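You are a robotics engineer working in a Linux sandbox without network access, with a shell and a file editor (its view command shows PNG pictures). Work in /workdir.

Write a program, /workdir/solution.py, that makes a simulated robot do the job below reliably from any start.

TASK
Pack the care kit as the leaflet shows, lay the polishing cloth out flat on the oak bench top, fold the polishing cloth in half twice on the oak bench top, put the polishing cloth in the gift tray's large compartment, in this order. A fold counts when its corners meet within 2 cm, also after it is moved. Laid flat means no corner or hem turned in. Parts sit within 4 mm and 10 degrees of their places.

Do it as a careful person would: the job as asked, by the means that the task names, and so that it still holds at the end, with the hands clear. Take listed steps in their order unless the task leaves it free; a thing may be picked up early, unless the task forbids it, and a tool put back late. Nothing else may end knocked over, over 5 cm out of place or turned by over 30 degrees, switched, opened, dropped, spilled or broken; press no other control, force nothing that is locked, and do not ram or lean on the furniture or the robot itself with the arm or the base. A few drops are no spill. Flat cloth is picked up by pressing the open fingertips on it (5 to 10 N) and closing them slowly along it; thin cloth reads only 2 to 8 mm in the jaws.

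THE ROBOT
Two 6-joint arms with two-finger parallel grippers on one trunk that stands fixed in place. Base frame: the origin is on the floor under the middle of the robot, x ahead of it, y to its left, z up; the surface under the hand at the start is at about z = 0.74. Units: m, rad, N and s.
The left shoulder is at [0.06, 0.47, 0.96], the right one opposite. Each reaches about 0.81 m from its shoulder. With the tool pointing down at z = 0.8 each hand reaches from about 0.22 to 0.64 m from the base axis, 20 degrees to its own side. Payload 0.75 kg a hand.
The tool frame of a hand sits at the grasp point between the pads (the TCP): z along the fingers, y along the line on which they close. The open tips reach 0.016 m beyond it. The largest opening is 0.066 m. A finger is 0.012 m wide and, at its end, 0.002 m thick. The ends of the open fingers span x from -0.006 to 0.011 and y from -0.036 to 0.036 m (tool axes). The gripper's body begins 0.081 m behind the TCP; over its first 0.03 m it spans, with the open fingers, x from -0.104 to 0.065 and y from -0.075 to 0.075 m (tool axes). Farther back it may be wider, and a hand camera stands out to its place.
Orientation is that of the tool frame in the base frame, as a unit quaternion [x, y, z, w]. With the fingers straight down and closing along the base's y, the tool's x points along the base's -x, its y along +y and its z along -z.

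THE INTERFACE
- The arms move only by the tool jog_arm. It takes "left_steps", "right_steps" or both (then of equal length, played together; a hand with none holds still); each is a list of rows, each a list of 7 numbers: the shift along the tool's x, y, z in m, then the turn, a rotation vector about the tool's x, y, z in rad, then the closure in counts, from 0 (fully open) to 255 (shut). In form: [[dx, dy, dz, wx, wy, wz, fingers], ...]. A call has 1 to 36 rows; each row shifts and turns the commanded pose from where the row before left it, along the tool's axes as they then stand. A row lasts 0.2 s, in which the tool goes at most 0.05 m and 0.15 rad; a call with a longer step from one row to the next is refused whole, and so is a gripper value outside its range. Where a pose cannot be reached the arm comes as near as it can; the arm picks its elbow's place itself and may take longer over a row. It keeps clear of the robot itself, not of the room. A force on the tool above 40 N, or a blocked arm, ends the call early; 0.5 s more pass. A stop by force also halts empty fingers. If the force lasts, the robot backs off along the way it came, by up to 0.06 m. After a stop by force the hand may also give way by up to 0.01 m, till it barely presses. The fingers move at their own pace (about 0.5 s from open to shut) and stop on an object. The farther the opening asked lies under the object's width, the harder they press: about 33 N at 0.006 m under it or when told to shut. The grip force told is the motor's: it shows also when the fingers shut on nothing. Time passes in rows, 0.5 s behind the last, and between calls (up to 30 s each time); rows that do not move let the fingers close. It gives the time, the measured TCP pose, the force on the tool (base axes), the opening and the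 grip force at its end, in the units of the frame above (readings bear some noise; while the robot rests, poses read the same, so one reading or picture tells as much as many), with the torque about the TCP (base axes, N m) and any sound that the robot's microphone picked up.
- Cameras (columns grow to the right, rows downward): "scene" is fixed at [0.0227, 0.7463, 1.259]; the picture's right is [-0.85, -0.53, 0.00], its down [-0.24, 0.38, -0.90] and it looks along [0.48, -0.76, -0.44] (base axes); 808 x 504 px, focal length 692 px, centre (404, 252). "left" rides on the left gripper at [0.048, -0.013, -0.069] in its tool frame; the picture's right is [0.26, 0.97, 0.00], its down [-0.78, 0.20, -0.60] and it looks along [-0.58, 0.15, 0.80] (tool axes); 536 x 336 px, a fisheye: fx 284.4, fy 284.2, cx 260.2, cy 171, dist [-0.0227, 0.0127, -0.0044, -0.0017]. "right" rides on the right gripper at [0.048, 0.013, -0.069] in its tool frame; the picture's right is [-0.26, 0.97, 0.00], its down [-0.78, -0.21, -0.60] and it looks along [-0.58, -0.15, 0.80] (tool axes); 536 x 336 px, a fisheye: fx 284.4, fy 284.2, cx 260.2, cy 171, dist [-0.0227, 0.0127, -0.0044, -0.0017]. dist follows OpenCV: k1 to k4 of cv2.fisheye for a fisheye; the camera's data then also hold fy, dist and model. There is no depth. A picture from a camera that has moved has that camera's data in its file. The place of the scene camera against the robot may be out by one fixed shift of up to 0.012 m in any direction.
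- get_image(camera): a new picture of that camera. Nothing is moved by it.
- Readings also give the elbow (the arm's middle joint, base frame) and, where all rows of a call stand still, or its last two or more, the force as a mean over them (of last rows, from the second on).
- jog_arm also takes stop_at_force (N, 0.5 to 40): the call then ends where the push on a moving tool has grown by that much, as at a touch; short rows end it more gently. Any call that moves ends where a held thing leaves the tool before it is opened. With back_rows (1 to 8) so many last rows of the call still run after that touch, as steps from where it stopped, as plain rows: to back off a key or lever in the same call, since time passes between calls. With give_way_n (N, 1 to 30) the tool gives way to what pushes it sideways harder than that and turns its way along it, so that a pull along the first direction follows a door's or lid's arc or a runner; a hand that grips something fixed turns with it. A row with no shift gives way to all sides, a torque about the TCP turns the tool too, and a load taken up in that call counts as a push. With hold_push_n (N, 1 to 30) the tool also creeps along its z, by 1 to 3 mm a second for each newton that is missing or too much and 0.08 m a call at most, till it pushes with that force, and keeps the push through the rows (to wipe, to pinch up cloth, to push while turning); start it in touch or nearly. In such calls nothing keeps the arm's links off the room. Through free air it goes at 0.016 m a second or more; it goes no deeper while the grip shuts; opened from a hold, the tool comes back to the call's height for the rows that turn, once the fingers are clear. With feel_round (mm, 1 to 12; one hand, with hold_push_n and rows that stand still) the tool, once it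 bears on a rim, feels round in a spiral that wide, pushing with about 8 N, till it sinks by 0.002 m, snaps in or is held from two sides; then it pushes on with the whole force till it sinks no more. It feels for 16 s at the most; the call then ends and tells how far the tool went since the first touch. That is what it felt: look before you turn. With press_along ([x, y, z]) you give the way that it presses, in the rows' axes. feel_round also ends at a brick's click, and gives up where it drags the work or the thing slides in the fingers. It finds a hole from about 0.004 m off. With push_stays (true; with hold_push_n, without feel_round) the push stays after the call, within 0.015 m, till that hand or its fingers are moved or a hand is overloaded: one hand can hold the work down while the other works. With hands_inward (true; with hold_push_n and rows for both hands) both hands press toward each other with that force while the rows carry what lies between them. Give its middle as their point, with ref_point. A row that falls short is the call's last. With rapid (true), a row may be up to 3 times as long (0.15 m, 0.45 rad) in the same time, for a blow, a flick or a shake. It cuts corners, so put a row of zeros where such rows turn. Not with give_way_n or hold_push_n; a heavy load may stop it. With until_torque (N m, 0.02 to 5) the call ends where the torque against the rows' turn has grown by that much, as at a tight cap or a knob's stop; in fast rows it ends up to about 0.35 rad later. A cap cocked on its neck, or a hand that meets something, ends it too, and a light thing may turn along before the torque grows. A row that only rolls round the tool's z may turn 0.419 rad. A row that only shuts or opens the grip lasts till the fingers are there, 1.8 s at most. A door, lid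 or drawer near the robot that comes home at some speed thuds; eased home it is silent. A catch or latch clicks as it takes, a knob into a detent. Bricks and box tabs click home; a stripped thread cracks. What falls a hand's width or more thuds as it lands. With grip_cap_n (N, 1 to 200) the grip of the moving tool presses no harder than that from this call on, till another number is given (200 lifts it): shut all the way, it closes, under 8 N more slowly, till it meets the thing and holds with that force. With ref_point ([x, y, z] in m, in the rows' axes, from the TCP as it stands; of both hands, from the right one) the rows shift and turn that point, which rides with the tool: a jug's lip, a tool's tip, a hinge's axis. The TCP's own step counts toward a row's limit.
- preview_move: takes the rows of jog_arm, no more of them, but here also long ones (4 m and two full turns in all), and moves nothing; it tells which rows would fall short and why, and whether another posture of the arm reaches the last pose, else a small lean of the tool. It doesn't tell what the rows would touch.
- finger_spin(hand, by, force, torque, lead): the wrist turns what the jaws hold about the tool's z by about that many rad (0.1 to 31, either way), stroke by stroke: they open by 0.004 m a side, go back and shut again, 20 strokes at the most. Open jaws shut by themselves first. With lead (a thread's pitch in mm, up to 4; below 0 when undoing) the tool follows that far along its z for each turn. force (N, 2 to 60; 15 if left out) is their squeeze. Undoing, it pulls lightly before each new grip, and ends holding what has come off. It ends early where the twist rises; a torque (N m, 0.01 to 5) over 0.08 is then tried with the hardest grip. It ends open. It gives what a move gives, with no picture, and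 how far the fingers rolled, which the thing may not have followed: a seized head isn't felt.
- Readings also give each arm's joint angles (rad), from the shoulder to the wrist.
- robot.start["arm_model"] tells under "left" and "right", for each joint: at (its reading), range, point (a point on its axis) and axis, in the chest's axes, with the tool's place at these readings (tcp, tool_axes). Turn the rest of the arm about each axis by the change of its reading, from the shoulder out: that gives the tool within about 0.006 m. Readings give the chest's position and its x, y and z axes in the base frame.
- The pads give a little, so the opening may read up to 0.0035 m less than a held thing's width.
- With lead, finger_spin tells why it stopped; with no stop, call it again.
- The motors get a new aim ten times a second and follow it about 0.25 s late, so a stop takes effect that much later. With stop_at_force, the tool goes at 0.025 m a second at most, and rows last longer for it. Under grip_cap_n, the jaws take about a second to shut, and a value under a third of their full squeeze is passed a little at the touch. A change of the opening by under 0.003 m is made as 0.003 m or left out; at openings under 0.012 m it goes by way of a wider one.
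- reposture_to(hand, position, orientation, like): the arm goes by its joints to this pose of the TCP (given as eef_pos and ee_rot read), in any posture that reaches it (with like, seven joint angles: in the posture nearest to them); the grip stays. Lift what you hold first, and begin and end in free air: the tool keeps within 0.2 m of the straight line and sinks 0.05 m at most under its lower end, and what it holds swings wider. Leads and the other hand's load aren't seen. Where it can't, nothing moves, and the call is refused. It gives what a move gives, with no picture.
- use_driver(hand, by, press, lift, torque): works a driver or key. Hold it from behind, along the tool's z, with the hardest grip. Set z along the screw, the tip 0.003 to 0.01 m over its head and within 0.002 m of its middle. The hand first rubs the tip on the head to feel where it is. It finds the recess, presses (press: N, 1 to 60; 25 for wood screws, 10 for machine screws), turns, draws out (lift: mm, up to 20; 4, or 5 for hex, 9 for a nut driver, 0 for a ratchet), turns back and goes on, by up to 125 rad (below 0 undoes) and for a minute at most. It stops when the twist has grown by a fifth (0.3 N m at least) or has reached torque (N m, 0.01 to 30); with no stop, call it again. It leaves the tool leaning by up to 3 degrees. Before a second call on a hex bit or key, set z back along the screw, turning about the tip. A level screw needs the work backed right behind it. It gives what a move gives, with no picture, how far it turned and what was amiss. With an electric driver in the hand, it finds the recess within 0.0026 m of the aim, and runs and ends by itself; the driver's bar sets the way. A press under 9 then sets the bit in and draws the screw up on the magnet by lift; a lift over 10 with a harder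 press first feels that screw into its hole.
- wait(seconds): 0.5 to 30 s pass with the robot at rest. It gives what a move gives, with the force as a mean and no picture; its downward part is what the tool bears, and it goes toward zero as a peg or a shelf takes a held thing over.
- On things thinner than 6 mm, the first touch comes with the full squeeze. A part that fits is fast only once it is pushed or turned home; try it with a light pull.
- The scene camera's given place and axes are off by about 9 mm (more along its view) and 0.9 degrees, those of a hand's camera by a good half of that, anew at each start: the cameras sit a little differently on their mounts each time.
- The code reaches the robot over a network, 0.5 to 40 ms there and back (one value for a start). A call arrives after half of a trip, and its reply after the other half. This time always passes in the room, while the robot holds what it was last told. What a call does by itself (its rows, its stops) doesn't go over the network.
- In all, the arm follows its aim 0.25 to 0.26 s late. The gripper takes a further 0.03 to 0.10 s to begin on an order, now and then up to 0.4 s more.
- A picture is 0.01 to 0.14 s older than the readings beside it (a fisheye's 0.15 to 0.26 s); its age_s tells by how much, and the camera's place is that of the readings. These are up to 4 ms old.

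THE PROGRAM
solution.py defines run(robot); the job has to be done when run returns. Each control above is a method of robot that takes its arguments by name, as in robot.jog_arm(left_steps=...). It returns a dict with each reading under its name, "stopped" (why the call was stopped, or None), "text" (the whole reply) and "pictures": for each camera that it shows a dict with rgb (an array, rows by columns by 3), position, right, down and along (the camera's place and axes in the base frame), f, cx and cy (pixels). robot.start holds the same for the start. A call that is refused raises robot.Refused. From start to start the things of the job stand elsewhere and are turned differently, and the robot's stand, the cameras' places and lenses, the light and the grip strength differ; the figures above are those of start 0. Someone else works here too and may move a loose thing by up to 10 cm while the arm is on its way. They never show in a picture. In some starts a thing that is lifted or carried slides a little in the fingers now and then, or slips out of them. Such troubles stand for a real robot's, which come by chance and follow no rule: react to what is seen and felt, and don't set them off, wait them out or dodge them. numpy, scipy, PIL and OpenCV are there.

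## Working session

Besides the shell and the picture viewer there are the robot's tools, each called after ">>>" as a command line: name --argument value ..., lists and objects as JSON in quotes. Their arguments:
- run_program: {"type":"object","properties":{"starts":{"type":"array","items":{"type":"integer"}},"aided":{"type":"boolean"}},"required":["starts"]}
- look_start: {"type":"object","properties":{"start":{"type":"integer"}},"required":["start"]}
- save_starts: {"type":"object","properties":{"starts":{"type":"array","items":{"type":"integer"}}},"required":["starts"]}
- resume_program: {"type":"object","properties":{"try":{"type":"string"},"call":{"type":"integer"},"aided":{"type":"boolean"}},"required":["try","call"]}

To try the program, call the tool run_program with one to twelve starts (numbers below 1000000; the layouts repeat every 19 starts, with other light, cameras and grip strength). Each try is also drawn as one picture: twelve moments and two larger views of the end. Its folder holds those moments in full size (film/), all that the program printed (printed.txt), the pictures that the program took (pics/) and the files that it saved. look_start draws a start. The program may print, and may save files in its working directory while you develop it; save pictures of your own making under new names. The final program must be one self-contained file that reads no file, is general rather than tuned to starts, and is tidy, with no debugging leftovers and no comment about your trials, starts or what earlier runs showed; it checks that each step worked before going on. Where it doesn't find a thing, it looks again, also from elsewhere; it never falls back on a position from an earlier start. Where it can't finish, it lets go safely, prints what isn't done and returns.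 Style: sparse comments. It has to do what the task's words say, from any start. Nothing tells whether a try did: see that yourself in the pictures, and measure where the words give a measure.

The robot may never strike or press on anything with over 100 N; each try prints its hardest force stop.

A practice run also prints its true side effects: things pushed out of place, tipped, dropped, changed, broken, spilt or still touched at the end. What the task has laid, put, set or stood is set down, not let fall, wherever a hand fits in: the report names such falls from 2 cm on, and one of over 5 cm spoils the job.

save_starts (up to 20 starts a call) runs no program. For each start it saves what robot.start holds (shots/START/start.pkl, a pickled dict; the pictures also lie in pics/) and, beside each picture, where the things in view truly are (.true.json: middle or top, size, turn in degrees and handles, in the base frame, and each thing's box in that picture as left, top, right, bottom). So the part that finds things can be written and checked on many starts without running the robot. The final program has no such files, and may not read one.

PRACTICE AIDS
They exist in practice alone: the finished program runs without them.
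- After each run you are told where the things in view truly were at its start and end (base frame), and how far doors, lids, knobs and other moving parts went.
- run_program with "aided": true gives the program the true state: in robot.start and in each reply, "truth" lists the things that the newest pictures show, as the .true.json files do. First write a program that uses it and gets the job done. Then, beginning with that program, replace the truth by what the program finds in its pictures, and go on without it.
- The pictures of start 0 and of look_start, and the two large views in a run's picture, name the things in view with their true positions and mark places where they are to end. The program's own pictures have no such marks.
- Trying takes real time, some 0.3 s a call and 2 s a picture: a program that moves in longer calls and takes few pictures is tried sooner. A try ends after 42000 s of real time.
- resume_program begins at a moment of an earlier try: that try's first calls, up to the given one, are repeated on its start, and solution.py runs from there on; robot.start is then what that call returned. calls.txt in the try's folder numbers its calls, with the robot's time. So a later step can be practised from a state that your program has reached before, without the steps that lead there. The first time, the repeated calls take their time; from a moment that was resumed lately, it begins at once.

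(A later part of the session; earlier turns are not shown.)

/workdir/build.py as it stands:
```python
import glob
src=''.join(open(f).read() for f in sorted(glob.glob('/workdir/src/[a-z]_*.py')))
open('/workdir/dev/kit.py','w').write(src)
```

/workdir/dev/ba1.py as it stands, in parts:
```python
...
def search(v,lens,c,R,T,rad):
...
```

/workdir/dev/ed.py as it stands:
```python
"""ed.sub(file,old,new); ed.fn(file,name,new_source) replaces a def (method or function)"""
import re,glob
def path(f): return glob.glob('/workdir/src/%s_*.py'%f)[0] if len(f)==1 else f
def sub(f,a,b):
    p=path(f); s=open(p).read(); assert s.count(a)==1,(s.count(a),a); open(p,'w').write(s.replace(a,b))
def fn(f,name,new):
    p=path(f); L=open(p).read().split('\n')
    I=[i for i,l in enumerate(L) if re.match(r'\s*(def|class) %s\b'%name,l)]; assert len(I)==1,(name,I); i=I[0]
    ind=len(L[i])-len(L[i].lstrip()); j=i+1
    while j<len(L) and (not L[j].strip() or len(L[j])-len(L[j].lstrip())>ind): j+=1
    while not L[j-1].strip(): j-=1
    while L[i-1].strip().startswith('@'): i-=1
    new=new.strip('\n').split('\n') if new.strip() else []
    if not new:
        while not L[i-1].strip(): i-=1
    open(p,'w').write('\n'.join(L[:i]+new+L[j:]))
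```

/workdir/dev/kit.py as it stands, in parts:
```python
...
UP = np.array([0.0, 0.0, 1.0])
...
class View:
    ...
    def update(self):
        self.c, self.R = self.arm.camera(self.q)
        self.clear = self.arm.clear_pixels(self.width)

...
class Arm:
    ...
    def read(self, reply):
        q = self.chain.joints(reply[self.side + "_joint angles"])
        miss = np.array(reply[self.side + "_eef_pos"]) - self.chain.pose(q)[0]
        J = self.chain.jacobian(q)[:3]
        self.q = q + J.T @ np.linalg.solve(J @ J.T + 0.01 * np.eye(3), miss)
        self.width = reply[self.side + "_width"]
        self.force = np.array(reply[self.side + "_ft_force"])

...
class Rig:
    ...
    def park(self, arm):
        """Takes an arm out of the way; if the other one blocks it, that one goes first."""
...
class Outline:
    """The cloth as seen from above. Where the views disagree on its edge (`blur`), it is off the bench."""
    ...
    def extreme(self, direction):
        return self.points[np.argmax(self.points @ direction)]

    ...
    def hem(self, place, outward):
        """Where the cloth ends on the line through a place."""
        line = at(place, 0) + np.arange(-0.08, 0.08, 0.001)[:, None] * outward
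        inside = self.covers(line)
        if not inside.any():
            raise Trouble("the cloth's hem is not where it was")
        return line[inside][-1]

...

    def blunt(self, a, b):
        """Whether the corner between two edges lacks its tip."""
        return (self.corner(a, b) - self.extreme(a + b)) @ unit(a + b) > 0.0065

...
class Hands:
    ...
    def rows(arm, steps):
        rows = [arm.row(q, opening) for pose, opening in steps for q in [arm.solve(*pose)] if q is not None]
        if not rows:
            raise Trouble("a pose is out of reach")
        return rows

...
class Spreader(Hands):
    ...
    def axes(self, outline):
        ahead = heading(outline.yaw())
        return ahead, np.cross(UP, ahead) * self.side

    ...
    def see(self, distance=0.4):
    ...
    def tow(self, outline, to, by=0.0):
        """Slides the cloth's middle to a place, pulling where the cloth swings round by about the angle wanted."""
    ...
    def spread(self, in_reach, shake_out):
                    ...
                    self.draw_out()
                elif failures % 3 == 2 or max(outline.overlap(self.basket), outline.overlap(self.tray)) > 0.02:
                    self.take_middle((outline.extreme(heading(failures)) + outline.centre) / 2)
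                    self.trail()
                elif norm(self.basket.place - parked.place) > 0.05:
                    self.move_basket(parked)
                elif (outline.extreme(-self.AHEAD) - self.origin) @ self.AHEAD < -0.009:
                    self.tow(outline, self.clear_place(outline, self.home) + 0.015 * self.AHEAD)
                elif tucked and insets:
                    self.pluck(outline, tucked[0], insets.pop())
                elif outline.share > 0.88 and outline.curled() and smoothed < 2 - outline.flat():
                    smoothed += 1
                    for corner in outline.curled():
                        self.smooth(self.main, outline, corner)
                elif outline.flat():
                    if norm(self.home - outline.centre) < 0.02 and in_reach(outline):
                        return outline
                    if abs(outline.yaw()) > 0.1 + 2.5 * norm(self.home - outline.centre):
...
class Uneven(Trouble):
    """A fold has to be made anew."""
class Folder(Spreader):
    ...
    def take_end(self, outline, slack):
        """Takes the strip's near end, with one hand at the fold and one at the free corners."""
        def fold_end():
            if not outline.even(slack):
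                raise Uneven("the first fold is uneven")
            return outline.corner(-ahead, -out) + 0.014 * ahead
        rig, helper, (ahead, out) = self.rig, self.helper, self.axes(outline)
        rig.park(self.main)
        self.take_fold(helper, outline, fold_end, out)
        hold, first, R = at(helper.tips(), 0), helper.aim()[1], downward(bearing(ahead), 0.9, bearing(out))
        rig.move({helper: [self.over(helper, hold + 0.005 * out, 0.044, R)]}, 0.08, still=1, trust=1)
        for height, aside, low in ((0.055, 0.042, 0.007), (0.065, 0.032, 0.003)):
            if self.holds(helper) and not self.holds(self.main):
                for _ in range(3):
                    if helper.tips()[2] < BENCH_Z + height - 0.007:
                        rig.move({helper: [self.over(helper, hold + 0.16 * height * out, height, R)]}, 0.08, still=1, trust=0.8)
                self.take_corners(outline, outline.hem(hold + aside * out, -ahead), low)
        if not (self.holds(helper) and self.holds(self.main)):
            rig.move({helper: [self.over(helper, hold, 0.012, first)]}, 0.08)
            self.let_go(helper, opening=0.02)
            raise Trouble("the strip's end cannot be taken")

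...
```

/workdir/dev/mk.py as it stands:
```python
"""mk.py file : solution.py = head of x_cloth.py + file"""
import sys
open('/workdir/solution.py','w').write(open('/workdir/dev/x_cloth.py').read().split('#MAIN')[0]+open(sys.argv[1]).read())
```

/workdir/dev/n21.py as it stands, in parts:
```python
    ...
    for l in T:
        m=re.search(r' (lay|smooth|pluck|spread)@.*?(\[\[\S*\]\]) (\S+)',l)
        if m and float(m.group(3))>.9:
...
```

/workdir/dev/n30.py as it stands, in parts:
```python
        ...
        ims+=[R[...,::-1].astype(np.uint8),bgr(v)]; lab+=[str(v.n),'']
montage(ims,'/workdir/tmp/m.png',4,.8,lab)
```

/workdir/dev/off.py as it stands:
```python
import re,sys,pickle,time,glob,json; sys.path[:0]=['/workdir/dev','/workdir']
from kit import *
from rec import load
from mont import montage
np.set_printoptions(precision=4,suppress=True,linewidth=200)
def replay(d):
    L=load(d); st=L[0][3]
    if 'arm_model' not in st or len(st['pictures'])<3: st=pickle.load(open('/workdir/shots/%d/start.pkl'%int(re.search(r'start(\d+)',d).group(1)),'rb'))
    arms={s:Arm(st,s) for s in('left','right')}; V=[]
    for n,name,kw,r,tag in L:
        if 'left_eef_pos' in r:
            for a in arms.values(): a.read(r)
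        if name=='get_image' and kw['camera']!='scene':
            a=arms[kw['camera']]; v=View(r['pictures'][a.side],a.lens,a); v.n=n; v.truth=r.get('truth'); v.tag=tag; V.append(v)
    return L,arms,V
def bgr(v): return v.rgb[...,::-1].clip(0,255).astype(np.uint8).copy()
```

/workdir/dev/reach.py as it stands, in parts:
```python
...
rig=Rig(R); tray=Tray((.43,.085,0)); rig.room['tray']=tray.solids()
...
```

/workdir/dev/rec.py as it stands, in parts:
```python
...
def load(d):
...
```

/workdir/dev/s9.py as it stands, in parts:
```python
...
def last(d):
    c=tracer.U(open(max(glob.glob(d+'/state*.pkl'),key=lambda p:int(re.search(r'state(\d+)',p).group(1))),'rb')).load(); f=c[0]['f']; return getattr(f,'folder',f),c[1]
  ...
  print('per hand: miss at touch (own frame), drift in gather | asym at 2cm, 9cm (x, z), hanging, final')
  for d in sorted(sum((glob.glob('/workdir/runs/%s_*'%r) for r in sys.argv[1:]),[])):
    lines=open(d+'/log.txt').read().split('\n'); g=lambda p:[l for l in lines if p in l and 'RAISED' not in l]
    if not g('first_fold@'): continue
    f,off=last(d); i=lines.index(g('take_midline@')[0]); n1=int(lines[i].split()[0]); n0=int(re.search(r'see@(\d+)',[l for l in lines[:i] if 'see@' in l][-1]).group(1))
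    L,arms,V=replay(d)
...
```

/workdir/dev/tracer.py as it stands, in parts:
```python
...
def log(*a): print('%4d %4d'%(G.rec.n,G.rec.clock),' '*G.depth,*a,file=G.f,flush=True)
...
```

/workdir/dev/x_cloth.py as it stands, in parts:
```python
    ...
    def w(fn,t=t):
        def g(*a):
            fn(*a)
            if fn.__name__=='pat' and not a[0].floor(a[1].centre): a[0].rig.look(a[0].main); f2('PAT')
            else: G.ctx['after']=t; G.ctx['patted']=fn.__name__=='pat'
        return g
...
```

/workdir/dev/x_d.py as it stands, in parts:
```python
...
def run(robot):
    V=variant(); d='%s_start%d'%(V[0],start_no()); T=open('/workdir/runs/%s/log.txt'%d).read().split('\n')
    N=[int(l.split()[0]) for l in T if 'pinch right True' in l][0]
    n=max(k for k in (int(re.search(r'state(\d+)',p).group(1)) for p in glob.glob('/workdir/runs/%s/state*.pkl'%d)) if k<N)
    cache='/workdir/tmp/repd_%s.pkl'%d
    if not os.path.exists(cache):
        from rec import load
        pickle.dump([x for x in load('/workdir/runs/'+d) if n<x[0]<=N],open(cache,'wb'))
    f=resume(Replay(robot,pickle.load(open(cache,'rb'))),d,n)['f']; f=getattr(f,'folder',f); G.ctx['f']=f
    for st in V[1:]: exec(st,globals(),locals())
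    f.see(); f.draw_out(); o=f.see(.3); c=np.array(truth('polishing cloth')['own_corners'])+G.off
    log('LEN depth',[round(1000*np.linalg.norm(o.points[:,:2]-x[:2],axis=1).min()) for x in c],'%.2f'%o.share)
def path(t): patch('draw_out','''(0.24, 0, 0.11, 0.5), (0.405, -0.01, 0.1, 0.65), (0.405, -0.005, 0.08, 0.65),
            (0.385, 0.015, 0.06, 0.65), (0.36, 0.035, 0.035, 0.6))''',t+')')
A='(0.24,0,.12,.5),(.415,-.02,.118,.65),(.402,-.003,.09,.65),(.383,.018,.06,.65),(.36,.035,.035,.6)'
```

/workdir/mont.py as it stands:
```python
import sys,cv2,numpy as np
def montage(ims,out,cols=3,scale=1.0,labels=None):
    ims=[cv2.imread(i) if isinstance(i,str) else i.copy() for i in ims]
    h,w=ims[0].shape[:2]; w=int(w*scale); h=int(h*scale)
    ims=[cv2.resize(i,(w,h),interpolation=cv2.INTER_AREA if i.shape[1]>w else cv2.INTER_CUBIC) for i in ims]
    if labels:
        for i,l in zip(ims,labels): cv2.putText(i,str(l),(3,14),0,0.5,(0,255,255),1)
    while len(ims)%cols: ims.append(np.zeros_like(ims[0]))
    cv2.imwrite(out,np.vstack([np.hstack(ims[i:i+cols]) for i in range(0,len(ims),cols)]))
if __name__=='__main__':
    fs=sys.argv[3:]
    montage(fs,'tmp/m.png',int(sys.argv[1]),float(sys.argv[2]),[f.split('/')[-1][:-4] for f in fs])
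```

```bash
cd /workdir/dev; grep -h "LEN\|EXC\|RAISED\|draw_out" ../runs/209_*/log.txt ../runs/21[012]_*/log.txt | cut -c1-170; cat > ev2.py <<'EOF'
"""ev2.py cols scale 'pattern:offs[:which]' RUN_start..."""
from off import *
ims=[];lab=[]
pat,offs,*w=sys.argv[3].split(':')
for d in sum((sorted(glob.glob('/workdir/runs/'+k.replace('_','_start'))) for k in sys.argv[4:]),[]):
    P=[(n,r['pictures']) for n,name,kw,r,tag in load(d) if name=='get_image']
    N=[int(l.split()[0]) for l in open(d+'/log.txt') if re.search(pat,l)]
    if not N: continue
    i=max(i for i,(n,_) in enumerate(P) if n<=N[int(w[0]) if w else -1])
    for o in map(int,offs.split(',')):
        n,ps=P[min(i+o,len(P)-1)]
        for c,p in ps.items(): ims.append((255*(cv2.resize(p['rgb'][...,::-1],(536,336))/255)**.75).astype(np.uint8)); lab.append('%s:%d'%(d.split('/')[-1].replace('start',''),n))
montage(ims,'/workdir/tmp/m.png',int(sys.argv[1]),float(sys.argv[2]),lab)
EOF
python3 ev2.py 4 .8 'draw_out@:1:0' 202_243 202_239 202_242 202_244 209_* 210_* 211_* 212_*
```

```text
 286  470  draw_out@261  [445, -511] -0 w65.9/65.9 [[417,-187,1],[380,-102,3],[378,-295,1],[478,-293,1]] 0.30
 292  479  LEN depth [54, 5, 8, 4] 0.27
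 246  381  draw_out@225  [439, -514] -0 w66.0/66.0 [[455,-159,2],[398,-101,1],[372,-301,1],[473,-285,2]] 0.30
 252  389  LEN depth [29, 4, 2, 5] 0.28
 264  439  draw_out@241  [435, -515] -0 w65.7/65.7 [[417,-180,1],[376,-116,9],[359,-302,1],[470,-283,1]] 0.29
 270  447  LEN depth [52, 5, 7, 3] 0.28
 248  400  draw_out@225  [446, -516] -0 w65.5/66.0 [[402,-197,1],[415,-85,4],[373,-298,1],[471,-297,1]] 0.32
 254  408  LEN depth [46, 5, 5, 1] 0.30
```

View /workdir/tmp/m.png

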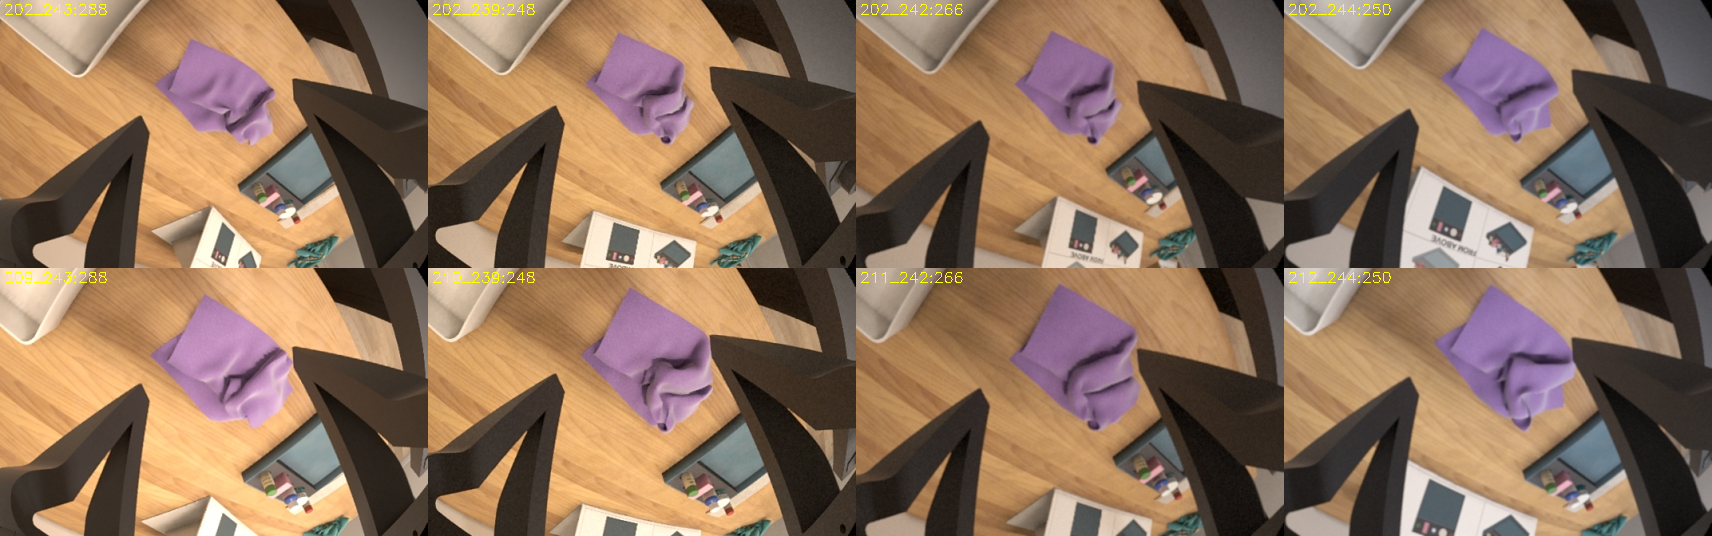

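```bash
cd /workdir/dev; python3 - <<'EOF'
from ed import *
sub('l','''(0.24, 0, 0.11, 0.5), (0.405, -0.01, 0.1, 0.65), (0.405, -0.005, 0.08, 0.65),
                (0.385, 0.015, 0.06, 0.65), (0.36, 0.035, 0.035, 0.6))''','''(0.24, 0, 0.117, 0.5), (0.41, -0.02, 0.116, 0.65), (0.4, -0.003, 0.09, 0.65),
                (0.384, 0.018, 0.06, 0.65), (0.365, 0.035, 0.035, 0.6))''')
sub('l','''                elif tucked and insets:
''','''                elif tucked and insets and (outline.extreme(-out) - self.origin) @ self.out < 0.025:
                    self.tow(outline, self.home + 0.04 * self.out)
                elif tucked and insets:
''')
EOF
python3 ../build.py
cat > n32.py <<'EOF'
"""measured strip end widths vs true layer offsets"""
from off import *
from s9 import last
from multiprocessing import Pool
def one(d):
    T=open(d+'/log.txt').read().split('\n'); f,off=last(d); L,arms,V=replay(d); rows=[]
    for x in f.rig.arms: arms[x.side].errors=x.errors
    for i,l in enumerate(T):
        if ' F1 ' not in l: continue
        row=d.split('/')[-1].replace('start','')
        S=[T[i-1]]+[x for x in T[i:i+6] if ' see@' in x][:1]
        for s in S:
            a,b=int(re.search(r'see@(\d+)',s).group(1)),int(s.split()[0]); vs=[v for v in V if a<v.n<=b]; [v.update() for v in vs]
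            o=Outline(vs); A,O=f.axes(o); c=np.array(eval(re.search(r'\[\[\S*\]\]',s).group(0))); q=np.argsort(c[:,0])
            W=[]
            for sg in (1,-1):
                p=o.hem(o.centre,sg*A); W.append(1000*np.mean([(o.hem(p-sg*k*A,O)-o.hem(p-sg*k*A,-O))@O for k in (.015,.02,.025,.03)]))
            mid=1000*np.mean([(o.hem(o.centre+k*A,O)-o.hem(o.centre+k*A,-O))@O for k in (-.02,0,.02)])
            row+=' | far %.0f mid %.0f near %.0f'%(W[0],mid,W[1])
        e=lambda k:(c[k[np.argmin(c[k,2])]]-c[k[np.argmax(c[k,2])]])@O
        rows.append((e(q[2:]),row+' || true far %3.0f near %3.0f'%(e(q[2:]),e(q[:2]))))
    return rows
ds=sorted(sum((glob.glob('/workdir/runs/%s_*'%r) for r in sys.argv[1:]),[]))
with Pool(2) as p:
    for _,o in sorted(sum(p.map(one,ds),[])): print(o)
EOF
python3 n32.py 174 187 201 202
```

```text
202_246 | far 137 mid 142 near 134 | far 136 mid 142 near 135 || true far -17 near  -2
202_236 | far 135 mid 138 near 133 | far 133 mid 140 near 133 || true far -11 near  -2
187_223 | far 139 mid 137 near 133 | far 134 mid 138 near 131 || true far  -0 near  -4
174_143 | far 137 mid 136 near 130 | far 136 mid 138 near 133 || true far  -0 near  -4
174_144 | far 138 mid 137 near 133 | far 135 mid 136 near 132 || true far   0 near  -3
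174_145 | far 138 mid 139 near 133 | far 144 mid 139 near 135 || true far   0 near  -3
174_151 | far 135 mid 139 near 133 | far 136 mid 138 near 134 || true far   0 near  -4
202_236 | far 148 mid 147 near 139 | far 148 mid 148 near 138 || true far   0 near  -4
201_230 | far 137 mid 136 near 129 | far 135 mid 136 near 129 || true far   1 near  -3
202_238 | far 139 mid 137 near 131 | far 136 mid 136 near 132 || true far   1 near  -3
174_147 | far 143 mid 137 near 133 | far 136 mid 138 near 133 || true far   1 near  -2
174_150 | far 137 mid 137 near 133 | far 142 mid 139 near 132 || true far   1 near  -4
187_220 | far 142 mid 137 near 132 | far 136 mid 138 near 133 || true far   1 near  -2
201_213 | far 142 mid 138 near 132 | far 143 mid 138 near 134 || true far   1 near  -1
202_239 | far 137 mid 135 near 131 | far 135 mid 136 near 131 || true far   1 near  -1
187_218 | far 146 mid 139 near 132 | far 137 mid 138 near 133 || true far   2 near  -4
201_229 | far 136 mid 137 near 131 | far 137 mid 137 near 133 || true far   2 near  -2
201_231 | far 140 mid 138 near 131 | far 141 mid 138 near 130 || true far   2 near  -1
187_217 | far 138 mid 137 near 130 | far 136 mid 137 near 132 || true far   2 near  -4
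174_1010 | far 141 mid 134 near 130 | far 137 mid 134 near 131 || true far   2 near  -5
201_224 | far 144 mid 136 near 131 | far 135 mid 137 near 133 || true far   2 near  -4
202_241 | far 140 mid 138 near 133 | far 141 mid 137 near 133 || true far   3 near  -5
187_216 | far 136 mid 137 near 134 | far 136 mid 136 near 133 || true far   3 near  -5
201_234 | far 142 mid 137 near 132 | far 136 mid 137 near 135 || true far   3 near   0
174_146 | far 144 mid 137 near 131 | far 137 mid 138 near 132 || true far   3 near  -3
174_149 | far 137 mid 138 near 131 | far 142 mid 138 near 133 || true far   3 near  -2
202_235 | far 142 mid 140 near 133 | far 142 mid 140 near 135 || true far   3 near  -4
187_222 | far 138 mid 138 near 132 | far 137 mid 138 near 132 || true far   3 near  -6
202_241 | far 139 mid 138 near 130 | far 140 mid 136 near 132 || true far   3 near  -4
201_226 | far 136 mid 136 near 134 | far 136 mid 135 near 132 || true far   3 near  -5
202_242 | far 140 mid 137 near 132 | far 137 mid 136 near 131 || true far   3 near  -1
187_219 | far 145 mid 138 near 131 | far 137 mid 138 near 133 || true far   3 near  -1
187_212 | far 143 mid 136 near 128 | far 136 mid 136 near 130 || true far   3 near  -0
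187_211 | far 136 mid 136 near 130 | far 136 mid 138 near 132 || true far   4 near  -2
201_227 | far 144 mid 136 near 132 | far 141 mid 136 near 132 || true far   4 near  -8
201_233 | far 142 mid 136 near 131 | far 138 mid 137 near 130 || true far   4 near  -1
202_240 | far 135 mid 136 near 130 | far 143 mid 136 near 135 || true far   4 near  -5
202_245 | far 143 mid 138 near 132 | far 136 mid 137 near 133 || true far   4 near  -4
201_225 | far 138 mid 136 near 129 | far 137 mid 137 near 131 || true far   4 near  -3
202_237 | far 139 mid 136 near 132 | far 136 mid 136 near 134 || true far   4 near  -3
174_142 | far 140 mid 139 near 131 | far 136 mid 135 near 132 || true far   5 near  -1
201_228 | far 138 mid 136 near 133 | far 140 mid 136 near 137 || true far   5 near  -2
174_148 | far 142 mid 137 near 132 | far 136 mid 137 near 134 || true far   6 near  -1
202_244 | far 134 mid 138 near 132 | far 134 mid 138 near 136 || true far   6 near  -1
174_1004 | far 137 mid 137 near 131 | far 136 mid 135 near 133 || true far   9 near  -3
201_232 | far 141 mid 136 near 133 | far 137 mid 137 near 134 || true far   9 near  -4
187_221 | far 138 mid 138 near 132 | far 142 mid 138 near 134 || true far  14 near  -6
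```

```bash
cd /workdir/dev; python3 - <<'EOF'
from ed import *
sub('k','''    def blunt(self, a, b):''','''    def width(self, way):
        places = self.centre + np.outer((-0.02, 0, 0.02), np.cross(UP, way))
        return np.mean([(self.hem(place, way) - self.hem(place, -way)) @ way for place in places])

    def blunt(self, a, b):''')
sub('m','''        rig, helper, (ahead, out) = self.rig, self.helper, self.axes(outline)
        rig.park(self.main)
''','''        rig, helper, (ahead, out) = self.rig, self.helper, self.axes(outline)
        if outline.width(out) > 0.141 + slack:
            raise Uneven("the first fold is off the middle")
        rig.park(self.main)
''')
EOF
python3 ../build.py; python3 mk.py x_job.py
```

```text
(no output)
```

>>> run_program --starts '[247,248,249,250,251,252,253,254,255,256,257,258]' --aided true

```text
start 247: the program ran to its end; ended at 896 s after 492 calls; force stops 0; side effects: none; picture: runs/213_start247/film.png
truly, at the start (base frame, m): silver dip jar middle [0.445, 0.251, 0.772], turned 136.0 degrees; gem wash bottle middle [0.594, 0.18, 0.755], turned -173.0 degrees; rouge stick middle [0.316, 0.266, 0.78], turned 77.0 degrees; polish stick middle [0.387, 0.24, 0.78], turned 2.0 degrees; buffing block middle [0.367, 0.295, 0.771], turned 167.0 degrees; polishing cloth middle [0.572, -0.428, 0.759], its own corners [[0.676, -0.353, 0.781], [0.496, -0.334, 0.745], [0.464, -0.491, 0.745], [0.646, -0.5, 0.747]], 40% lying open; oak bench top top [0.645, 0.085, 0.74], turned -90.0 degrees; gift tray's large compartment top [0.396, 0.085, 0.745], turned -90.0 degrees; gift tray middle [0.43, 0.085, 0.753], turned -90.0 degrees; care goods board middle [0.44, 0.265, 0.744], turned -90.0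 degrees
truly, at the end (base frame, m): silver dip jar middle [0.519, 0.128, 0.769], turned 107.0 degrees; gem wash bottle middle [0.52, 0.079, 0.783], turned 84.0 degrees; rouge stick middle [0.519, 0.175, 0.777], turned 77.0 degrees; polish stick middle [0.519, -0.006, 0.777], turned 37.0 degrees; buffing block middle [0.519, 0.034, 0.768], turned -90.0 degrees; polishing cloth middle [0.39, 0.08, 0.75], its own corners [[0.319, 0.017, 0.746], [0.32, 0.02, 0.753], [0.323, 0.02, 0.75], [0.324, 0.018, 0.749]], 26% lying open; oak bench top top [0.645, 0.085, 0.74], turned -90.0 degrees; gift tray's large compartment top [0.396, 0.084, 0.745], turned -90.0 degrees; care goods board middle [0.44, 0.265, 0.744], turned -90.0 degrees; small basket middle [0.571, -0.428, 0.77], turned -101.0 degrees

start 248: the program ran to its end; ended at 859 s after 485 calls; force stops 0; side effects: none; picture: runs/213_start248/film.png
truly, at the start (base frame, m): silver dip jar middle [0.44, 0.314, 0.769], turned 39.0 degrees; gem wash bottle middle [0.545, 0.292, 0.786], turned 25.0 degrees; rouge stick middle [0.501, 0.267, 0.78], turned -91.0 degrees; polish stick middle [0.381, 0.28, 0.78], turned 82.0 degrees; buffing block middle [0.295, 0.286, 0.771], turned -71.0 degrees; polishing cloth middle [0.577, -0.387, 0.759], its own corners [[0.698, -0.346, 0.781], [0.531, -0.275, 0.745], [0.455, -0.415, 0.745], [0.626, -0.477, 0.747]], 41% lying open; oak bench top top [0.645, 0.085, 0.74], turned -90.0 degrees; gift tray's large compartment top [0.395, 0.085, 0.745], turned -90.0 degrees; care goods board middle [0.434, 0.268, 0.744], turned -91.0 degrees; gift tray middle [0.43, 0.085, 0.753], turned -90.0 degrees; small basket middle [0.574, -0.384, 0.77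], turned -119.0 degrees; care kit leaflet middle [0.764, 0.177, 0.873], turned -80.0 degrees
truly, at the end (base frame, m): silver dip jar middle [0.517, 0.13, 0.769], turned -96.0 degrees; gem wash bottle middle [0.519, 0.078, 0.783], turned -37.0 degrees; rouge stick middle [0.517, 0.175, 0.777], turned -121.0 degrees; polish stick middle [0.52, -0.006, 0.777], turned 9.0 degrees; buffing block middle [0.519, 0.035, 0.768], turned 90.0 degrees; polishing cloth middle [0.391, 0.083, 0.75], its own corners [[0.321, 0.017, 0.746], [0.321, 0.02, 0.753], [0.322, 0.022, 0.75], [0.331, 0.015, 0.748]], 26% lying open; oak bench top top [0.645, 0.085, 0.74], turned -90.0 degrees; gift tray's large compartment top [0.395, 0.085, 0.745], turned -90.0 degrees; care goods board middle [0.434, 0.268, 0.744], turned -91.0 degrees; small basket middle [0.571, -0.384, 0.77], turned -119.0 degrees; teal t-shirt middle [0.627, 0.631, 0.766], its own corners (two of the hem, then the upper outer ends) [[0.604, 0.686, 0.746], [0.65, 0.66, 0.742], [0.593, 0.621, 0.741], [0.773, 0.632, 0.747]], the middle of its top edge [0.665, 0.591, 0.742], 20% lying open

start 249: the program ran to its end; ended at 1063 s after 640 calls; force stops 0; side effects: none; picture: runs/213_start249/film.png
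truly, at the start (base frame, m): silver dip jar middle [0.404, 0.24, 0.772], turned 163.0 degrees; gem wash bottle middle [0.562, 0.265, 0.786], turned -90.0 degrees; rouge stick middle [0.507, 0.265, 0.78], turned -90.0 degrees; polish stick middle [0.352, 0.351, 0.75], turned -180.0 degrees; buffing block middle [0.305, 0.242, 0.771], turned -4.0 degrees; polishing cloth middle [0.484, -0.341, 0.759], its own corners [[0.559, -0.238, 0.781], [0.382, -0.275, 0.745], [0.4, -0.434, 0.745], [0.576, -0.387, 0.747]], 41% lying open; oak bench top top [0.645, 0.085, 0.74], turned -90.0 degrees; gift tray's large compartment top [0.396, 0.085, 0.745], turned -90.0 degrees; teal t-shirt middle [0.627, 0.63, 0.766], its own corners (two of the hem, then the upper outer ends) [[0.604, 0.685, 0.746], [0.651, 0.66, 0.742], [0.593, 0.621, 0.741], [0.773, 0.632, 0.747]], the middle of its top edge [0.665, 0.591, 0.742], 20% lying open; gift tray middle [0.43, 0.085, 0.753], turned -90.0 degrees; small basket middle [0.48, -0.34, 0.77], turned -84.0 degrees
truly, at the end (base frame, m): silver dip jar middle [0.521, 0.126, 0.769], turned 139.0 degrees; gem wash bottle middle [0.521, 0.075, 0.783], turned -115.0 degrees; rouge stick middle [0.522, 0.173, 0.777], turned -82.0 degrees; polish stick middle [0.522, -0.007, 0.777], turned 92.0 degrees; buffing block middle [0.52, 0.034, 0.768], turned 90.0 degrees; polishing cloth middle [0.397, 0.08, 0.75], its own corners [[0.327, 0.016, 0.746], [0.329, 0.014, 0.751], [0.332, 0.016, 0.749], [0.333, 0.016, 0.748]], 25% lying open; oak bench top top [0.645, 0.085, 0.74], turned -90.0 degrees; gift tray's large compartment top [0.397, 0.084, 0.745], turned -90.0 degrees; small basket middle [0.48, -0.343, 0.77], turned -84.0 degrees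; care goods board middle [0.44, 0.265, 0.744], turned -90.0 degrees; teal t-shirt middle [0.627, 0.63, 0.766], its own corners (two of the hem, then the upper outer ends) [[0.604, 0.685, 0.746], [0.651, 0.66, 0.742], [0.593, 0.621, 0.741], [0.773, 0.632, 0.747]], the middle of its top edge [0.665, 0.591, 0.742], 20% lying open

start 250: the program ran to its end; ended at 971 s after 563 calls; force stops 0; side effects: none; picture: runs/213_start250/film.png
truly, at the start (base frame, m): silver dip jar middle [0.446, 0.293, 0.772], turned 47.0 degrees; gem wash bottle middle [0.625, 0.213, 0.778], turned 59.0 degrees; rouge stick middle [0.556, 0.27, 0.78], turned -42.0 degrees; polish stick middle [0.342, 0.206, 0.77], turned -174.0 degrees; buffing block middle [0.355, 0.333, 0.751], turned 110.0 degrees; polishing cloth middle [0.482, -0.459, 0.759], its own corners [[0.591, -0.393, 0.781], [0.413, -0.36, 0.745], [0.369, -0.514, 0.745], [0.55, -0.537, 0.747]], 40% lying open; oak bench top top [0.645, 0.085, 0.74], turned -90.0 degrees; gift tray's large compartment top [0.396, 0.085, 0.745], turned -90.0 degrees; gift tray middle [0.43, 0.085, 0.753], turned -90.0 degrees; teal t-shirt middle [0.627, 0.63, 0.766], its own corners (two of the hem, then the upper outer ends) [[0.604, 0.685, 0.746], [0.651, 0.66, 0.742], [0.593, 0.621, 0.741], [0.773, 0.632, 0.747]], the middle of its top edge [0.665, 0.591, 0.742], 20% lying open; small basket middle [0.479, -0.457, 0.77], turned -106.0 degrees
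truly, at the end (base frame, m): silver dip jar middle [0.524, 0.127, 0.769], turned 20.0 degrees; gem wash bottle middle [0.521, 0.076, 0.783], turned 40.0 degrees; rouge stick middle [0.524, 0.173, 0.777], turned -86.0 degrees; polish stick middle [0.522, -0.006, 0.777], turned -139.0 degrees; buffing block middle [0.524, 0.031, 0.768], turned -90.0 degrees; polishing cloth middle [0.396, 0.079, 0.75], its own corners [[0.329, 0.01, 0.746], [0.331, 0.012, 0.753], [0.33, 0.015, 0.75], [0.334, 0.015, 0.748]], 26% lying open; oak bench top top [0.645, 0.085, 0.74], turned -90.0 degrees; gift tray's large compartment top [0.399, 0.082, 0.745], turned -90.0 degrees; small basket middle [0.475, -0.456, 0.77], turned -106.0 degrees; care goods board middle [0.44, 0.265, 0.744], turned -90.0 degrees; teal t-shirt middle [0.627, 0.63, 0.766], its own corners (two of the hem, then the upper outer ends) [[0.604, 0.685, 0.746], [0.651, 0.66, 0.742], [0.593, 0.621, 0.741], [0.773, 0.632, 0.747]], the middle of its top edge [0.665, 0.591, 0.742], 20% lying open

start 251: the program ran to its end; ended at 922 s after 547 calls; force stops 0; side effects: none; picture: runs/213_start251/film.png
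truly, at the start (base frame, m): silver dip jar middle [0.443, 0.265, 0.772], turned -90.0 degrees; gem wash bottle middle [0.636, 0.238, 0.755], turned 85.0 degrees; rouge stick middle [0.386, 0.287, 0.78], turned -91.0 degrees; polish stick middle [0.538, 0.344, 0.75], turned -180.0 degrees; buffing block middle [0.326, 0.265, 0.771], turned -90.0 degrees; polishing cloth middle [0.524, -0.386, 0.759], its own corners [[0.632, -0.319, 0.781], [0.454, -0.287, 0.745], [0.411, -0.441, 0.745], [0.592, -0.463, 0.747]], 40% lying open; oak bench top top [0.645, 0.085, 0.74], turned -90.0 degrees; gift tray's large compartment top [0.395, 0.085, 0.745], turned -90.0 degrees; care goods board middle [0.44, 0.265, 0.744], turned -90.0 degrees; gift tray middle [0.43, 0.085, 0.753], turned -90.0 degrees; small basket middle [0.52, -0.384, 0.77], turned -106.0 degrees
truly, at the end (base frame, m): silver dip jar middle [0.518, 0.128, 0.769], turned -108.0 degrees; gem wash bottle middle [0.519, 0.077, 0.783], turned 64.0 degrees; rouge stick middle [0.517, 0.176, 0.777], turned -101.0 degrees; polish stick middle [0.52, -0.006, 0.777], turned -62.0 degrees; buffing block middle [0.519, 0.034, 0.768], turned 90.0 degrees; polishing cloth middle [0.389, 0.079, 0.75], its own corners [[0.317, 0.015, 0.746], [0.32, 0.016, 0.754], [0.323, 0.018, 0.751], [0.324, 0.014, 0.748]], 26% lying open; oak bench top top [0.645, 0.085, 0.74], turned -90.0 degrees; gift tray's large compartment top [0.395, 0.084, 0.745], turned -90.0 degrees; small basket middle [0.516, -0.385, 0.77], turned -106.0 degrees; care goods board middle [0.44, 0.265, 0.744], turned -90.0 degrees; teal t-shirt middle [0.627, 0.631, 0.766], its own corners (two of the hem, then the upper outer ends) [[0.604, 0.686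, 0.746], [0.65, 0.66, 0.742], [0.593, 0.621, 0.741], [0.773, 0.632, 0.747]], the middle of its top edge [0.665, 0.591, 0.742], 20% lying open

start 252: the program ran to its end; ended at 862 s after 491 calls; force stops 0; side effects: none; picture: runs/213_start252/film.png
truly, at the start (base frame, m): silver dip jar middle [0.326, 0.266, 0.772], turned 96.0 degrees; gem wash bottle middle [0.583, 0.298, 0.786], turned 19.0 degrees; rouge stick middle [0.394, 0.249, 0.78], turned 176.0 degrees; polish stick middle [0.406, 0.348, 0.75], turned 2.0 degrees; buffing block middle [0.524, 0.285, 0.771], turned 37.0 degrees; polishing cloth middle [0.583, -0.443, 0.759], its own corners [[0.709, -0.42, 0.781], [0.555, -0.325, 0.745], [0.458, -0.453, 0.745], [0.619, -0.54, 0.747]], 41% lying open; oak bench top top [0.645, 0.085, 0.74], turned -90.0 degrees; gift tray's large compartment top [0.396, 0.085, 0.745], turned -90.0 degrees; gift tray middle [0.43, 0.085, 0.753], turned -90.0 degrees; care goods board middle [0.453, 0.269, 0.744], turned -88.0 degrees; care kit leaflet middle [0.785, 0.101, 0.873], turned -94.0 degrees
truly, at the end (base frame, m): silver dip jar middle [0.517, 0.132, 0.769], turned 80.0 degrees; gem wash bottle middle [0.516, 0.081, 0.783], turned -6.0 degrees; rouge stick middle [0.515, 0.179, 0.777], turned 170.0 degrees; polish stick middle [0.519, -0.001, 0.777], turned -177.0 degrees; buffing block middle [0.518, 0.038, 0.768], turned -87.0 degrees; polishing cloth middle [0.399, 0.08, 0.749], its own corners [[0.332, 0.01, 0.746], [0.336, 0.014, 0.756], [0.337, 0.014, 0.751], [0.338, 0.011, 0.749]], 26% lying open; oak bench top top [0.645, 0.085, 0.74], turned -90.0 degrees; gift tray's large compartment top [0.393, 0.087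, 0.745], turned -89.0 degrees; care goods board middle [0.453, 0.269, 0.744], turned -88.0 degrees; small basket middle [0.578, -0.439, 0.77], turned -128.0 degrees; teal t-shirt middle [0.627, 0.63, 0.766], its own corners (two of the hem, then the upper outer ends) [[0.604, 0.685, 0.746], [0.651, 0.66, 0.742], [0.593, 0.621, 0.741], [0.773, 0.632, 0.747]], the middle of its top edge [0.665, 0.591, 0.742], 20% lying open

start 253: the program ran to its end; ended at 933 s after 520 calls; force stops 0; side effects: none; picture: runs/213_start253/film.png
truly, at the start (base frame, m): silver dip jar middle [0.397, 0.268, 0.772], turned -91.0 degrees; gem wash bottle middle [0.582, 0.235, 0.757], turned -102.0 degrees; rouge stick middle [0.452, 0.318, 0.772], turned 114.0 degrees; polish stick middle [0.323, 0.208, 0.768], turned 129.0 degrees; buffing block middle [0.283, 0.32, 0.768], turned -52.0 degrees; polishing cloth middle [0.525, -0.379, 0.759], its own corners [[0.608, -0.281, 0.781], [0.429, -0.306, 0.745], [0.435, -0.465, 0.745], [0.614, -0.431, 0.747]], 40% lying open; oak bench top top [0.595, 0.085, 0.74], turned -90.0 degrees; gift tray's large compartment top [0.346, 0.085, 0.745], turned -90.0 degrees; gift tray middle [0.38, 0.085, 0.753], turned -90.0 degrees; care goods board middle [0.394, 0.269, 0.744], turned -91.0 degrees; small basket middle [0.522, -0.378, 0.77], turned -88.0 degrees; care kit leaflet middle [0.736, 0.131, 0.873], turned -79.0 degrees
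truly, at the end (base frame, m): silver dip jar middle [0.47, 0.128, 0.769], turned -121.0 degrees; gem wash bottle middle [0.471, 0.079, 0.783], turned 81.0 degrees; rouge stick middle [0.469, 0.176, 0.777], turned 95.0 degrees; polish stick middle [0.471, -0.005, 0.777], turned 162.0 degrees; buffing block middle [0.47, 0.034, 0.768], turned 89.0 degrees; polishing cloth middle [0.345, 0.076, 0.75], its own corners [[0.28, 0.008, 0.746], [0.278, 0.011, 0.755], [0.28, 0.013, 0.75], [0.286, 0.011, 0.748]], 25% lying open; oak bench top top [0.595, 0.085, 0.74], turned -90.0 degrees; gift tray's large compartment top [0.346, 0.085, 0.745], turned -90.0 degrees; care goods board middle [0.394, 0.269, 0.744], turned -91.0 degrees; small basket middle [0.52, -0.379, 0.77], turned -88.0 degrees; teal t-shirt middle [0.577, 0.631, 0.766], its own corners (two of the hem, then the upper outer ends) [[0.554, 0.686, 0.746], [0.6, 0.66, 0.742], [0.543, 0.621, 0.741], [0.723, 0.632, 0.747]], the middle of its top edge [0.615, 0.591, 0.742], 20% lying open; gift tray middle [0.381, 0.085, 0.753], turned -90.0 degrees

start 254: the program ran to its end; ended at 832 s after 473 calls; force stops 0; side effects: none; picture: runs/213_start254/film.png
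truly, at the start (base frame, m): silver dip jar middle [0.443, 0.265, 0.772], turned -90.0 degrees; gem wash bottle middle [0.558, 0.294, 0.786], turned 25.0 degrees; rouge stick middle [0.544, 0.214, 0.772], turned -174.0 degrees; polish stick middle [0.38, 0.206, 0.77], turned 6.0 degrees; buffing block middle [0.326, 0.265, 0.771], turned -90.0 degrees; polishing cloth middle [0.691, -0.315, 0.759], its own corners [[0.796, -0.241, 0.781], [0.616, -0.22, 0.745], [0.582, -0.377, 0.745], [0.764, -0.387, 0.747]], 40% lying open; oak bench top top [0.645, 0.085, 0.74], turned -90.0 degrees; gift tray's large compartment top [0.396, 0.085, 0.745], turned -90.0 degrees; gift tray middle [0.43, 0.085, 0.753], turned -90.0 degrees; teal t-shirt middle [0.627, 0.63, 0.766], its own corners (two of the hem, then the upper outer ends) [[0.604, 0.685, 0.746], [0.651, 0.66, 0.742], [0.593, 0.621, 0.741], [0.773, 0.632, 0.747]], the middle of its top edge [0.665, 0.591, 0.742], 20% lying open
truly, at the end (base frame, m): silver dip jar middle [0.517, 0.127, 0.769], turned -117.0 degrees; gem wash bottle middle [0.517, 0.077, 0.783], turned -1.0 degrees; rouge stick middle [0.517, 0.174, 0.777], turned 166.0 degrees; polish stick middle [0.517, -0.005, 0.777], turned 37.0 degrees; buffing block middle [0.517, 0.033, 0.768], turned -89.0 degrees; polishing cloth middle [0.383, 0.071, 0.75], its own corners [[0.312, 0.015, 0.746], [0.31, 0.007, 0.752], [0.311, 0.015, 0.75], [0.317, 0.015, 0.748]], 27% lying open; oak bench top top [0.645, 0.085, 0.74], turned -90.0 degrees; gift tray's large compartment top [0.394, 0.084, 0.745], turned -90.0 degrees; care goods board middle [0.44, 0.265, 0.744], turned -90.0 degrees

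start 255: the program ran to its end; ended at 922 s after 503 calls; force stops 0; side effects: none; picture: runs/213_start255/film.png
truly, at the start (base frame, m): silver dip jar middle [0.456, 0.273, 0.772], turned -86.0 degrees; gem wash bottle middle [0.516, 0.283, 0.786], turned 179.0 degrees; rouge stick middle [0.637, 0.207, 0.75], turned -170.0 degrees; polish stick middle [0.403, 0.286, 0.78], turned 180.0 degrees; buffing block middle [0.294, 0.279, 0.769], turned -131.0 degrees; polishing cloth middle [0.634, -0.456, 0.759], its own corners [[0.699, -0.346, 0.781], [0.526, -0.401, 0.745], [0.559, -0.557, 0.745], [0.73, -0.493, 0.747]], 40% lying open; oak bench top top [0.645, 0.085, 0.74], turned -90.0 degrees; gift tray's large compartment top [0.395, 0.085, 0.745], turned -90.0 degrees; gift tray middle [0.43, 0.085, 0.753], turned -90.0 degrees; care goods board middle [0.453, 0.273, 0.744], turned -86.0 degrees
truly, at the end (base frame, m): silver dip jar middle [0.519, 0.13, 0.769], turned -118.0 degrees; gem wash bottle middle [0.518, 0.078, 0.783], turned 147.0 degrees; rouge stick middle [0.519, 0.177, 0.777], turned -156.0 degrees; polish stick middle [0.519, -0.004, 0.777], turned 93.0 degrees; buffing block middle [0.518, 0.035, 0.768], turned 91.0 degrees; polishing cloth middle [0.393, 0.069, 0.75], its own corners [[0.325, 0.013, 0.746], [0.323, -0.001, 0.748], [0.332, -0.011, 0.746], [0.331, 0.015, 0.748]], 28% lying open; oak bench top top [0.645, 0.085, 0.74], turned -90.0 degrees; gift tray's large compartment top [0.395, 0.086, 0.745], turned -90.0 degrees; care goods board middle [0.453, 0.273, 0.744], turned -86.0 degrees; small basket middle [0.627, -0.455, 0.77], turned -79.0 degrees; teal t-shirt middle [0.627, 0.631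, 0.766], its own corners (two of the hem, then the upper outer ends) [[0.604, 0.686, 0.746], [0.65, 0.66, 0.742], [0.593, 0.621, 0.741], [0.773, 0.632, 0.747]], the middle of its top edge [0.665, 0.591, 0.742], 20% lying open

start 256: the program ran to its end; ended at 841 s after 470 calls; force stops 0; side effects: none; picture: runs/213_start256/film.png
truly, at the start (base frame, m): silver dip jar middle [0.3, 0.265, 0.772], turned 167.0 degrees; gem wash bottle middle [0.578, 0.233, 0.786], turned 119.0 degrees; rouge stick middle [0.497, 0.294, 0.78], turned 12.0 degrees; polish stick middle [0.57, 0.353, 0.75], turned 1.0 degrees; buffing block middle [0.378, 0.333, 0.751], turned -90.0 degrees; polishing cloth middle [0.506, -0.325, 0.759], its own corners [[0.587, -0.226, 0.781], [0.408, -0.253, 0.745], [0.416, -0.413, 0.745], [0.595, -0.376, 0.747]], 40% lying open; oak bench top top [0.645, 0.085, 0.74], turned -90.0 degrees; gift tray's large compartment top [0.395, 0.085, 0.745], turned -90.0 degrees; care goods board middle [0.44, 0.265, 0.744], turned -90.0 degrees; gift tray middle [0.43, 0.085, 0.753], turned -90.0 degrees; care kit leaflet middle [0.78, 0.054, 0.873], turned -105.0 degrees
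truly, at the end (base frame, m): silver dip jar middle [0.518, 0.128, 0.769], turned -123.0 degrees; gem wash bottle middle [0.52, 0.077, 0.783], turned 98.0 degrees; rouge stick middle [0.52, 0.174, 0.777], turned -29.0 degrees; polish stick middle [0.519, -0.005, 0.777], turned -153.0 degrees; buffing block middle [0.518, 0.035, 0.768], turned -90.0 degrees; polishing cloth middle [0.393, 0.082, 0.75], its own corners [[0.32, 0.022, 0.747], [0.321, 0.021, 0.752], [0.323, 0.024, 0.75], [0.328, 0.02, 0.748]], 26% lying open; oak bench top top [0.645, 0.085, 0.74], turned -90.0 degrees; gift tray's large compartment top [0.395, 0.085, 0.745], turned -90.0 degrees; small basket middle [0.5, -0.327, 0.77], turned -87.0 degrees; care goods board middle [0.44, 0.265, 0.744], turned -90.0 degrees; teal t-shirt middle [0.627, 0.631, 0.766], its own corners (two of the hem, then the upper outer ends) [[0.604, 0.686, 0.746], [0.65, 0.66, 0.742], [0.593, 0.621, 0.741], [0.773, 0.632, 0.747]], the middle of its top edge [0.665, 0.591, 0.742], 20% lying open

start 257: the program ran to its end; ended at 994 s after 545 calls; force stops 0; side effects: none; picture: runs/213_start257/film.png
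truly, at the start (base frame, m): silver dip jar middle [0.447, 0.243, 0.772], turned -78.0 degrees; gem wash bottle middle [0.627, 0.261, 0.756], turned 88.0 degrees; rouge stick middle [0.301, 0.342, 0.75], turned 0.0 degrees; polish stick middle [0.315, 0.206, 0.77], turned 113.0 degrees; buffing block middle [0.326, 0.265, 0.771], turned -90.0 degrees; polishing cloth middle [0.592, -0.406, 0.759], its own corners [[0.633, -0.285, 0.781], [0.475, -0.374, 0.745], [0.54, -0.52, 0.745], [0.694, -0.422, 0.747]], 40% lying open; oak bench top top [0.645, 0.085, 0.74], turned -90.0 degrees; gift tray's large compartment top [0.396, 0.085, 0.745], turned -90.0 degrees; care goods board middle [0.44, 0.265, 0.744], turned -90.0 degrees; gift tray middle [0.43, 0.085, 0.753], turned -90.0 degrees
truly, at the end (base frame, m): silver dip jar middle [0.52, 0.13, 0.769], turned -105.0 degrees; gem wash bottle middle [0.519, 0.078, 0.783], turned -45.0 degrees; rouge stick middle [0.518, 0.176, 0.777], turned 121.0 degrees; polish stick middle [0.52, -0.005, 0.777], turned 150.0 degrees; buffing block middle [0.52, 0.035, 0.768], turned 90.0 degrees; polishing cloth middle [0.392, 0.079, 0.75], its own corners [[0.325, 0.012, 0.746], [0.324, 0.012, 0.753], [0.327, 0.014, 0.749], [0.33, 0.013, 0.748]], 26% lying open; oak bench top top [0.645, 0.085, 0.74], turned -90.0 degrees; gift tray's large compartment top [0.395, 0.085, 0.745], turned -90.0 degrees; care goods board middle [0.436, 0.266, 0.744], turned -90.0 degrees; small basket middle [0.588, -0.409, 0.77], turned -66.0 degrees

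start 258: the program ran to its end; ended at 882 s after 496 calls; force stops 0; side effects: none; picture: runs/213_start258/film.png
truly, at the start (base frame, m): silver dip jar middle [0.449, 0.317, 0.768], turned -91.0 degrees; gem wash bottle middle [0.508, 0.237, 0.786], turned 137.0 degrees; rouge stick middle [0.498, 0.298, 0.78], turned -154.0 degrees; polish stick middle [0.386, 0.204, 0.771], turned -105.0 degrees; buffing block middle [0.285, 0.256, 0.768], turned -104.0 degrees; polishing cloth middle [0.662, -0.488, 0.759], its own corners [[0.777, -0.434, 0.781], [0.604, -0.381, 0.745], [0.543, -0.529, 0.745], [0.72, -0.573, 0.747]], 41% lying open; oak bench top top [0.645, 0.085, 0.74], turned -90.0 degrees; gift tray's large compartment top [0.396, 0.085, 0.745], turned -90.0 degrees; care goods board middle [0.448, 0.265, 0.744], turned -88.0 degrees; gift tray middle [0.43, 0.085, 0.753], turned -90.0 degrees
truly, at the end (base frame, m): silver dip jar middle [0.518, 0.128, 0.769], turned -66.0 degrees; gem wash bottle middle [0.517, 0.077, 0.783], turned 116.0 degrees; rouge stick middle [0.518, 0.174, 0.777], turned 177.0 degrees; polish stick middle [0.518, -0.006, 0.777], turned -72.0 degrees; buffing block middle [0.518, 0.034, 0.768], turned 90.0 degrees; polishing cloth middle [0.394, 0.074, 0.749], its own corners [[0.328, 0.003, 0.746], [0.332, 0.007, 0.753], [0.33, 0.01, 0.75], [0.336, -0.001, 0.748]], 26% lying open; oak bench top top [0.645, 0.085, 0.74], turned -90.0 degrees; gift tray's large compartment top [0.395, 0.085, 0.745], turned -90.0 degrees; care goods board middle [0.448, 0.265, 0.744], turned -88.0 degrees; small basket middle [0.657, -0.483, 0.77], turned -112.0 degrees
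```

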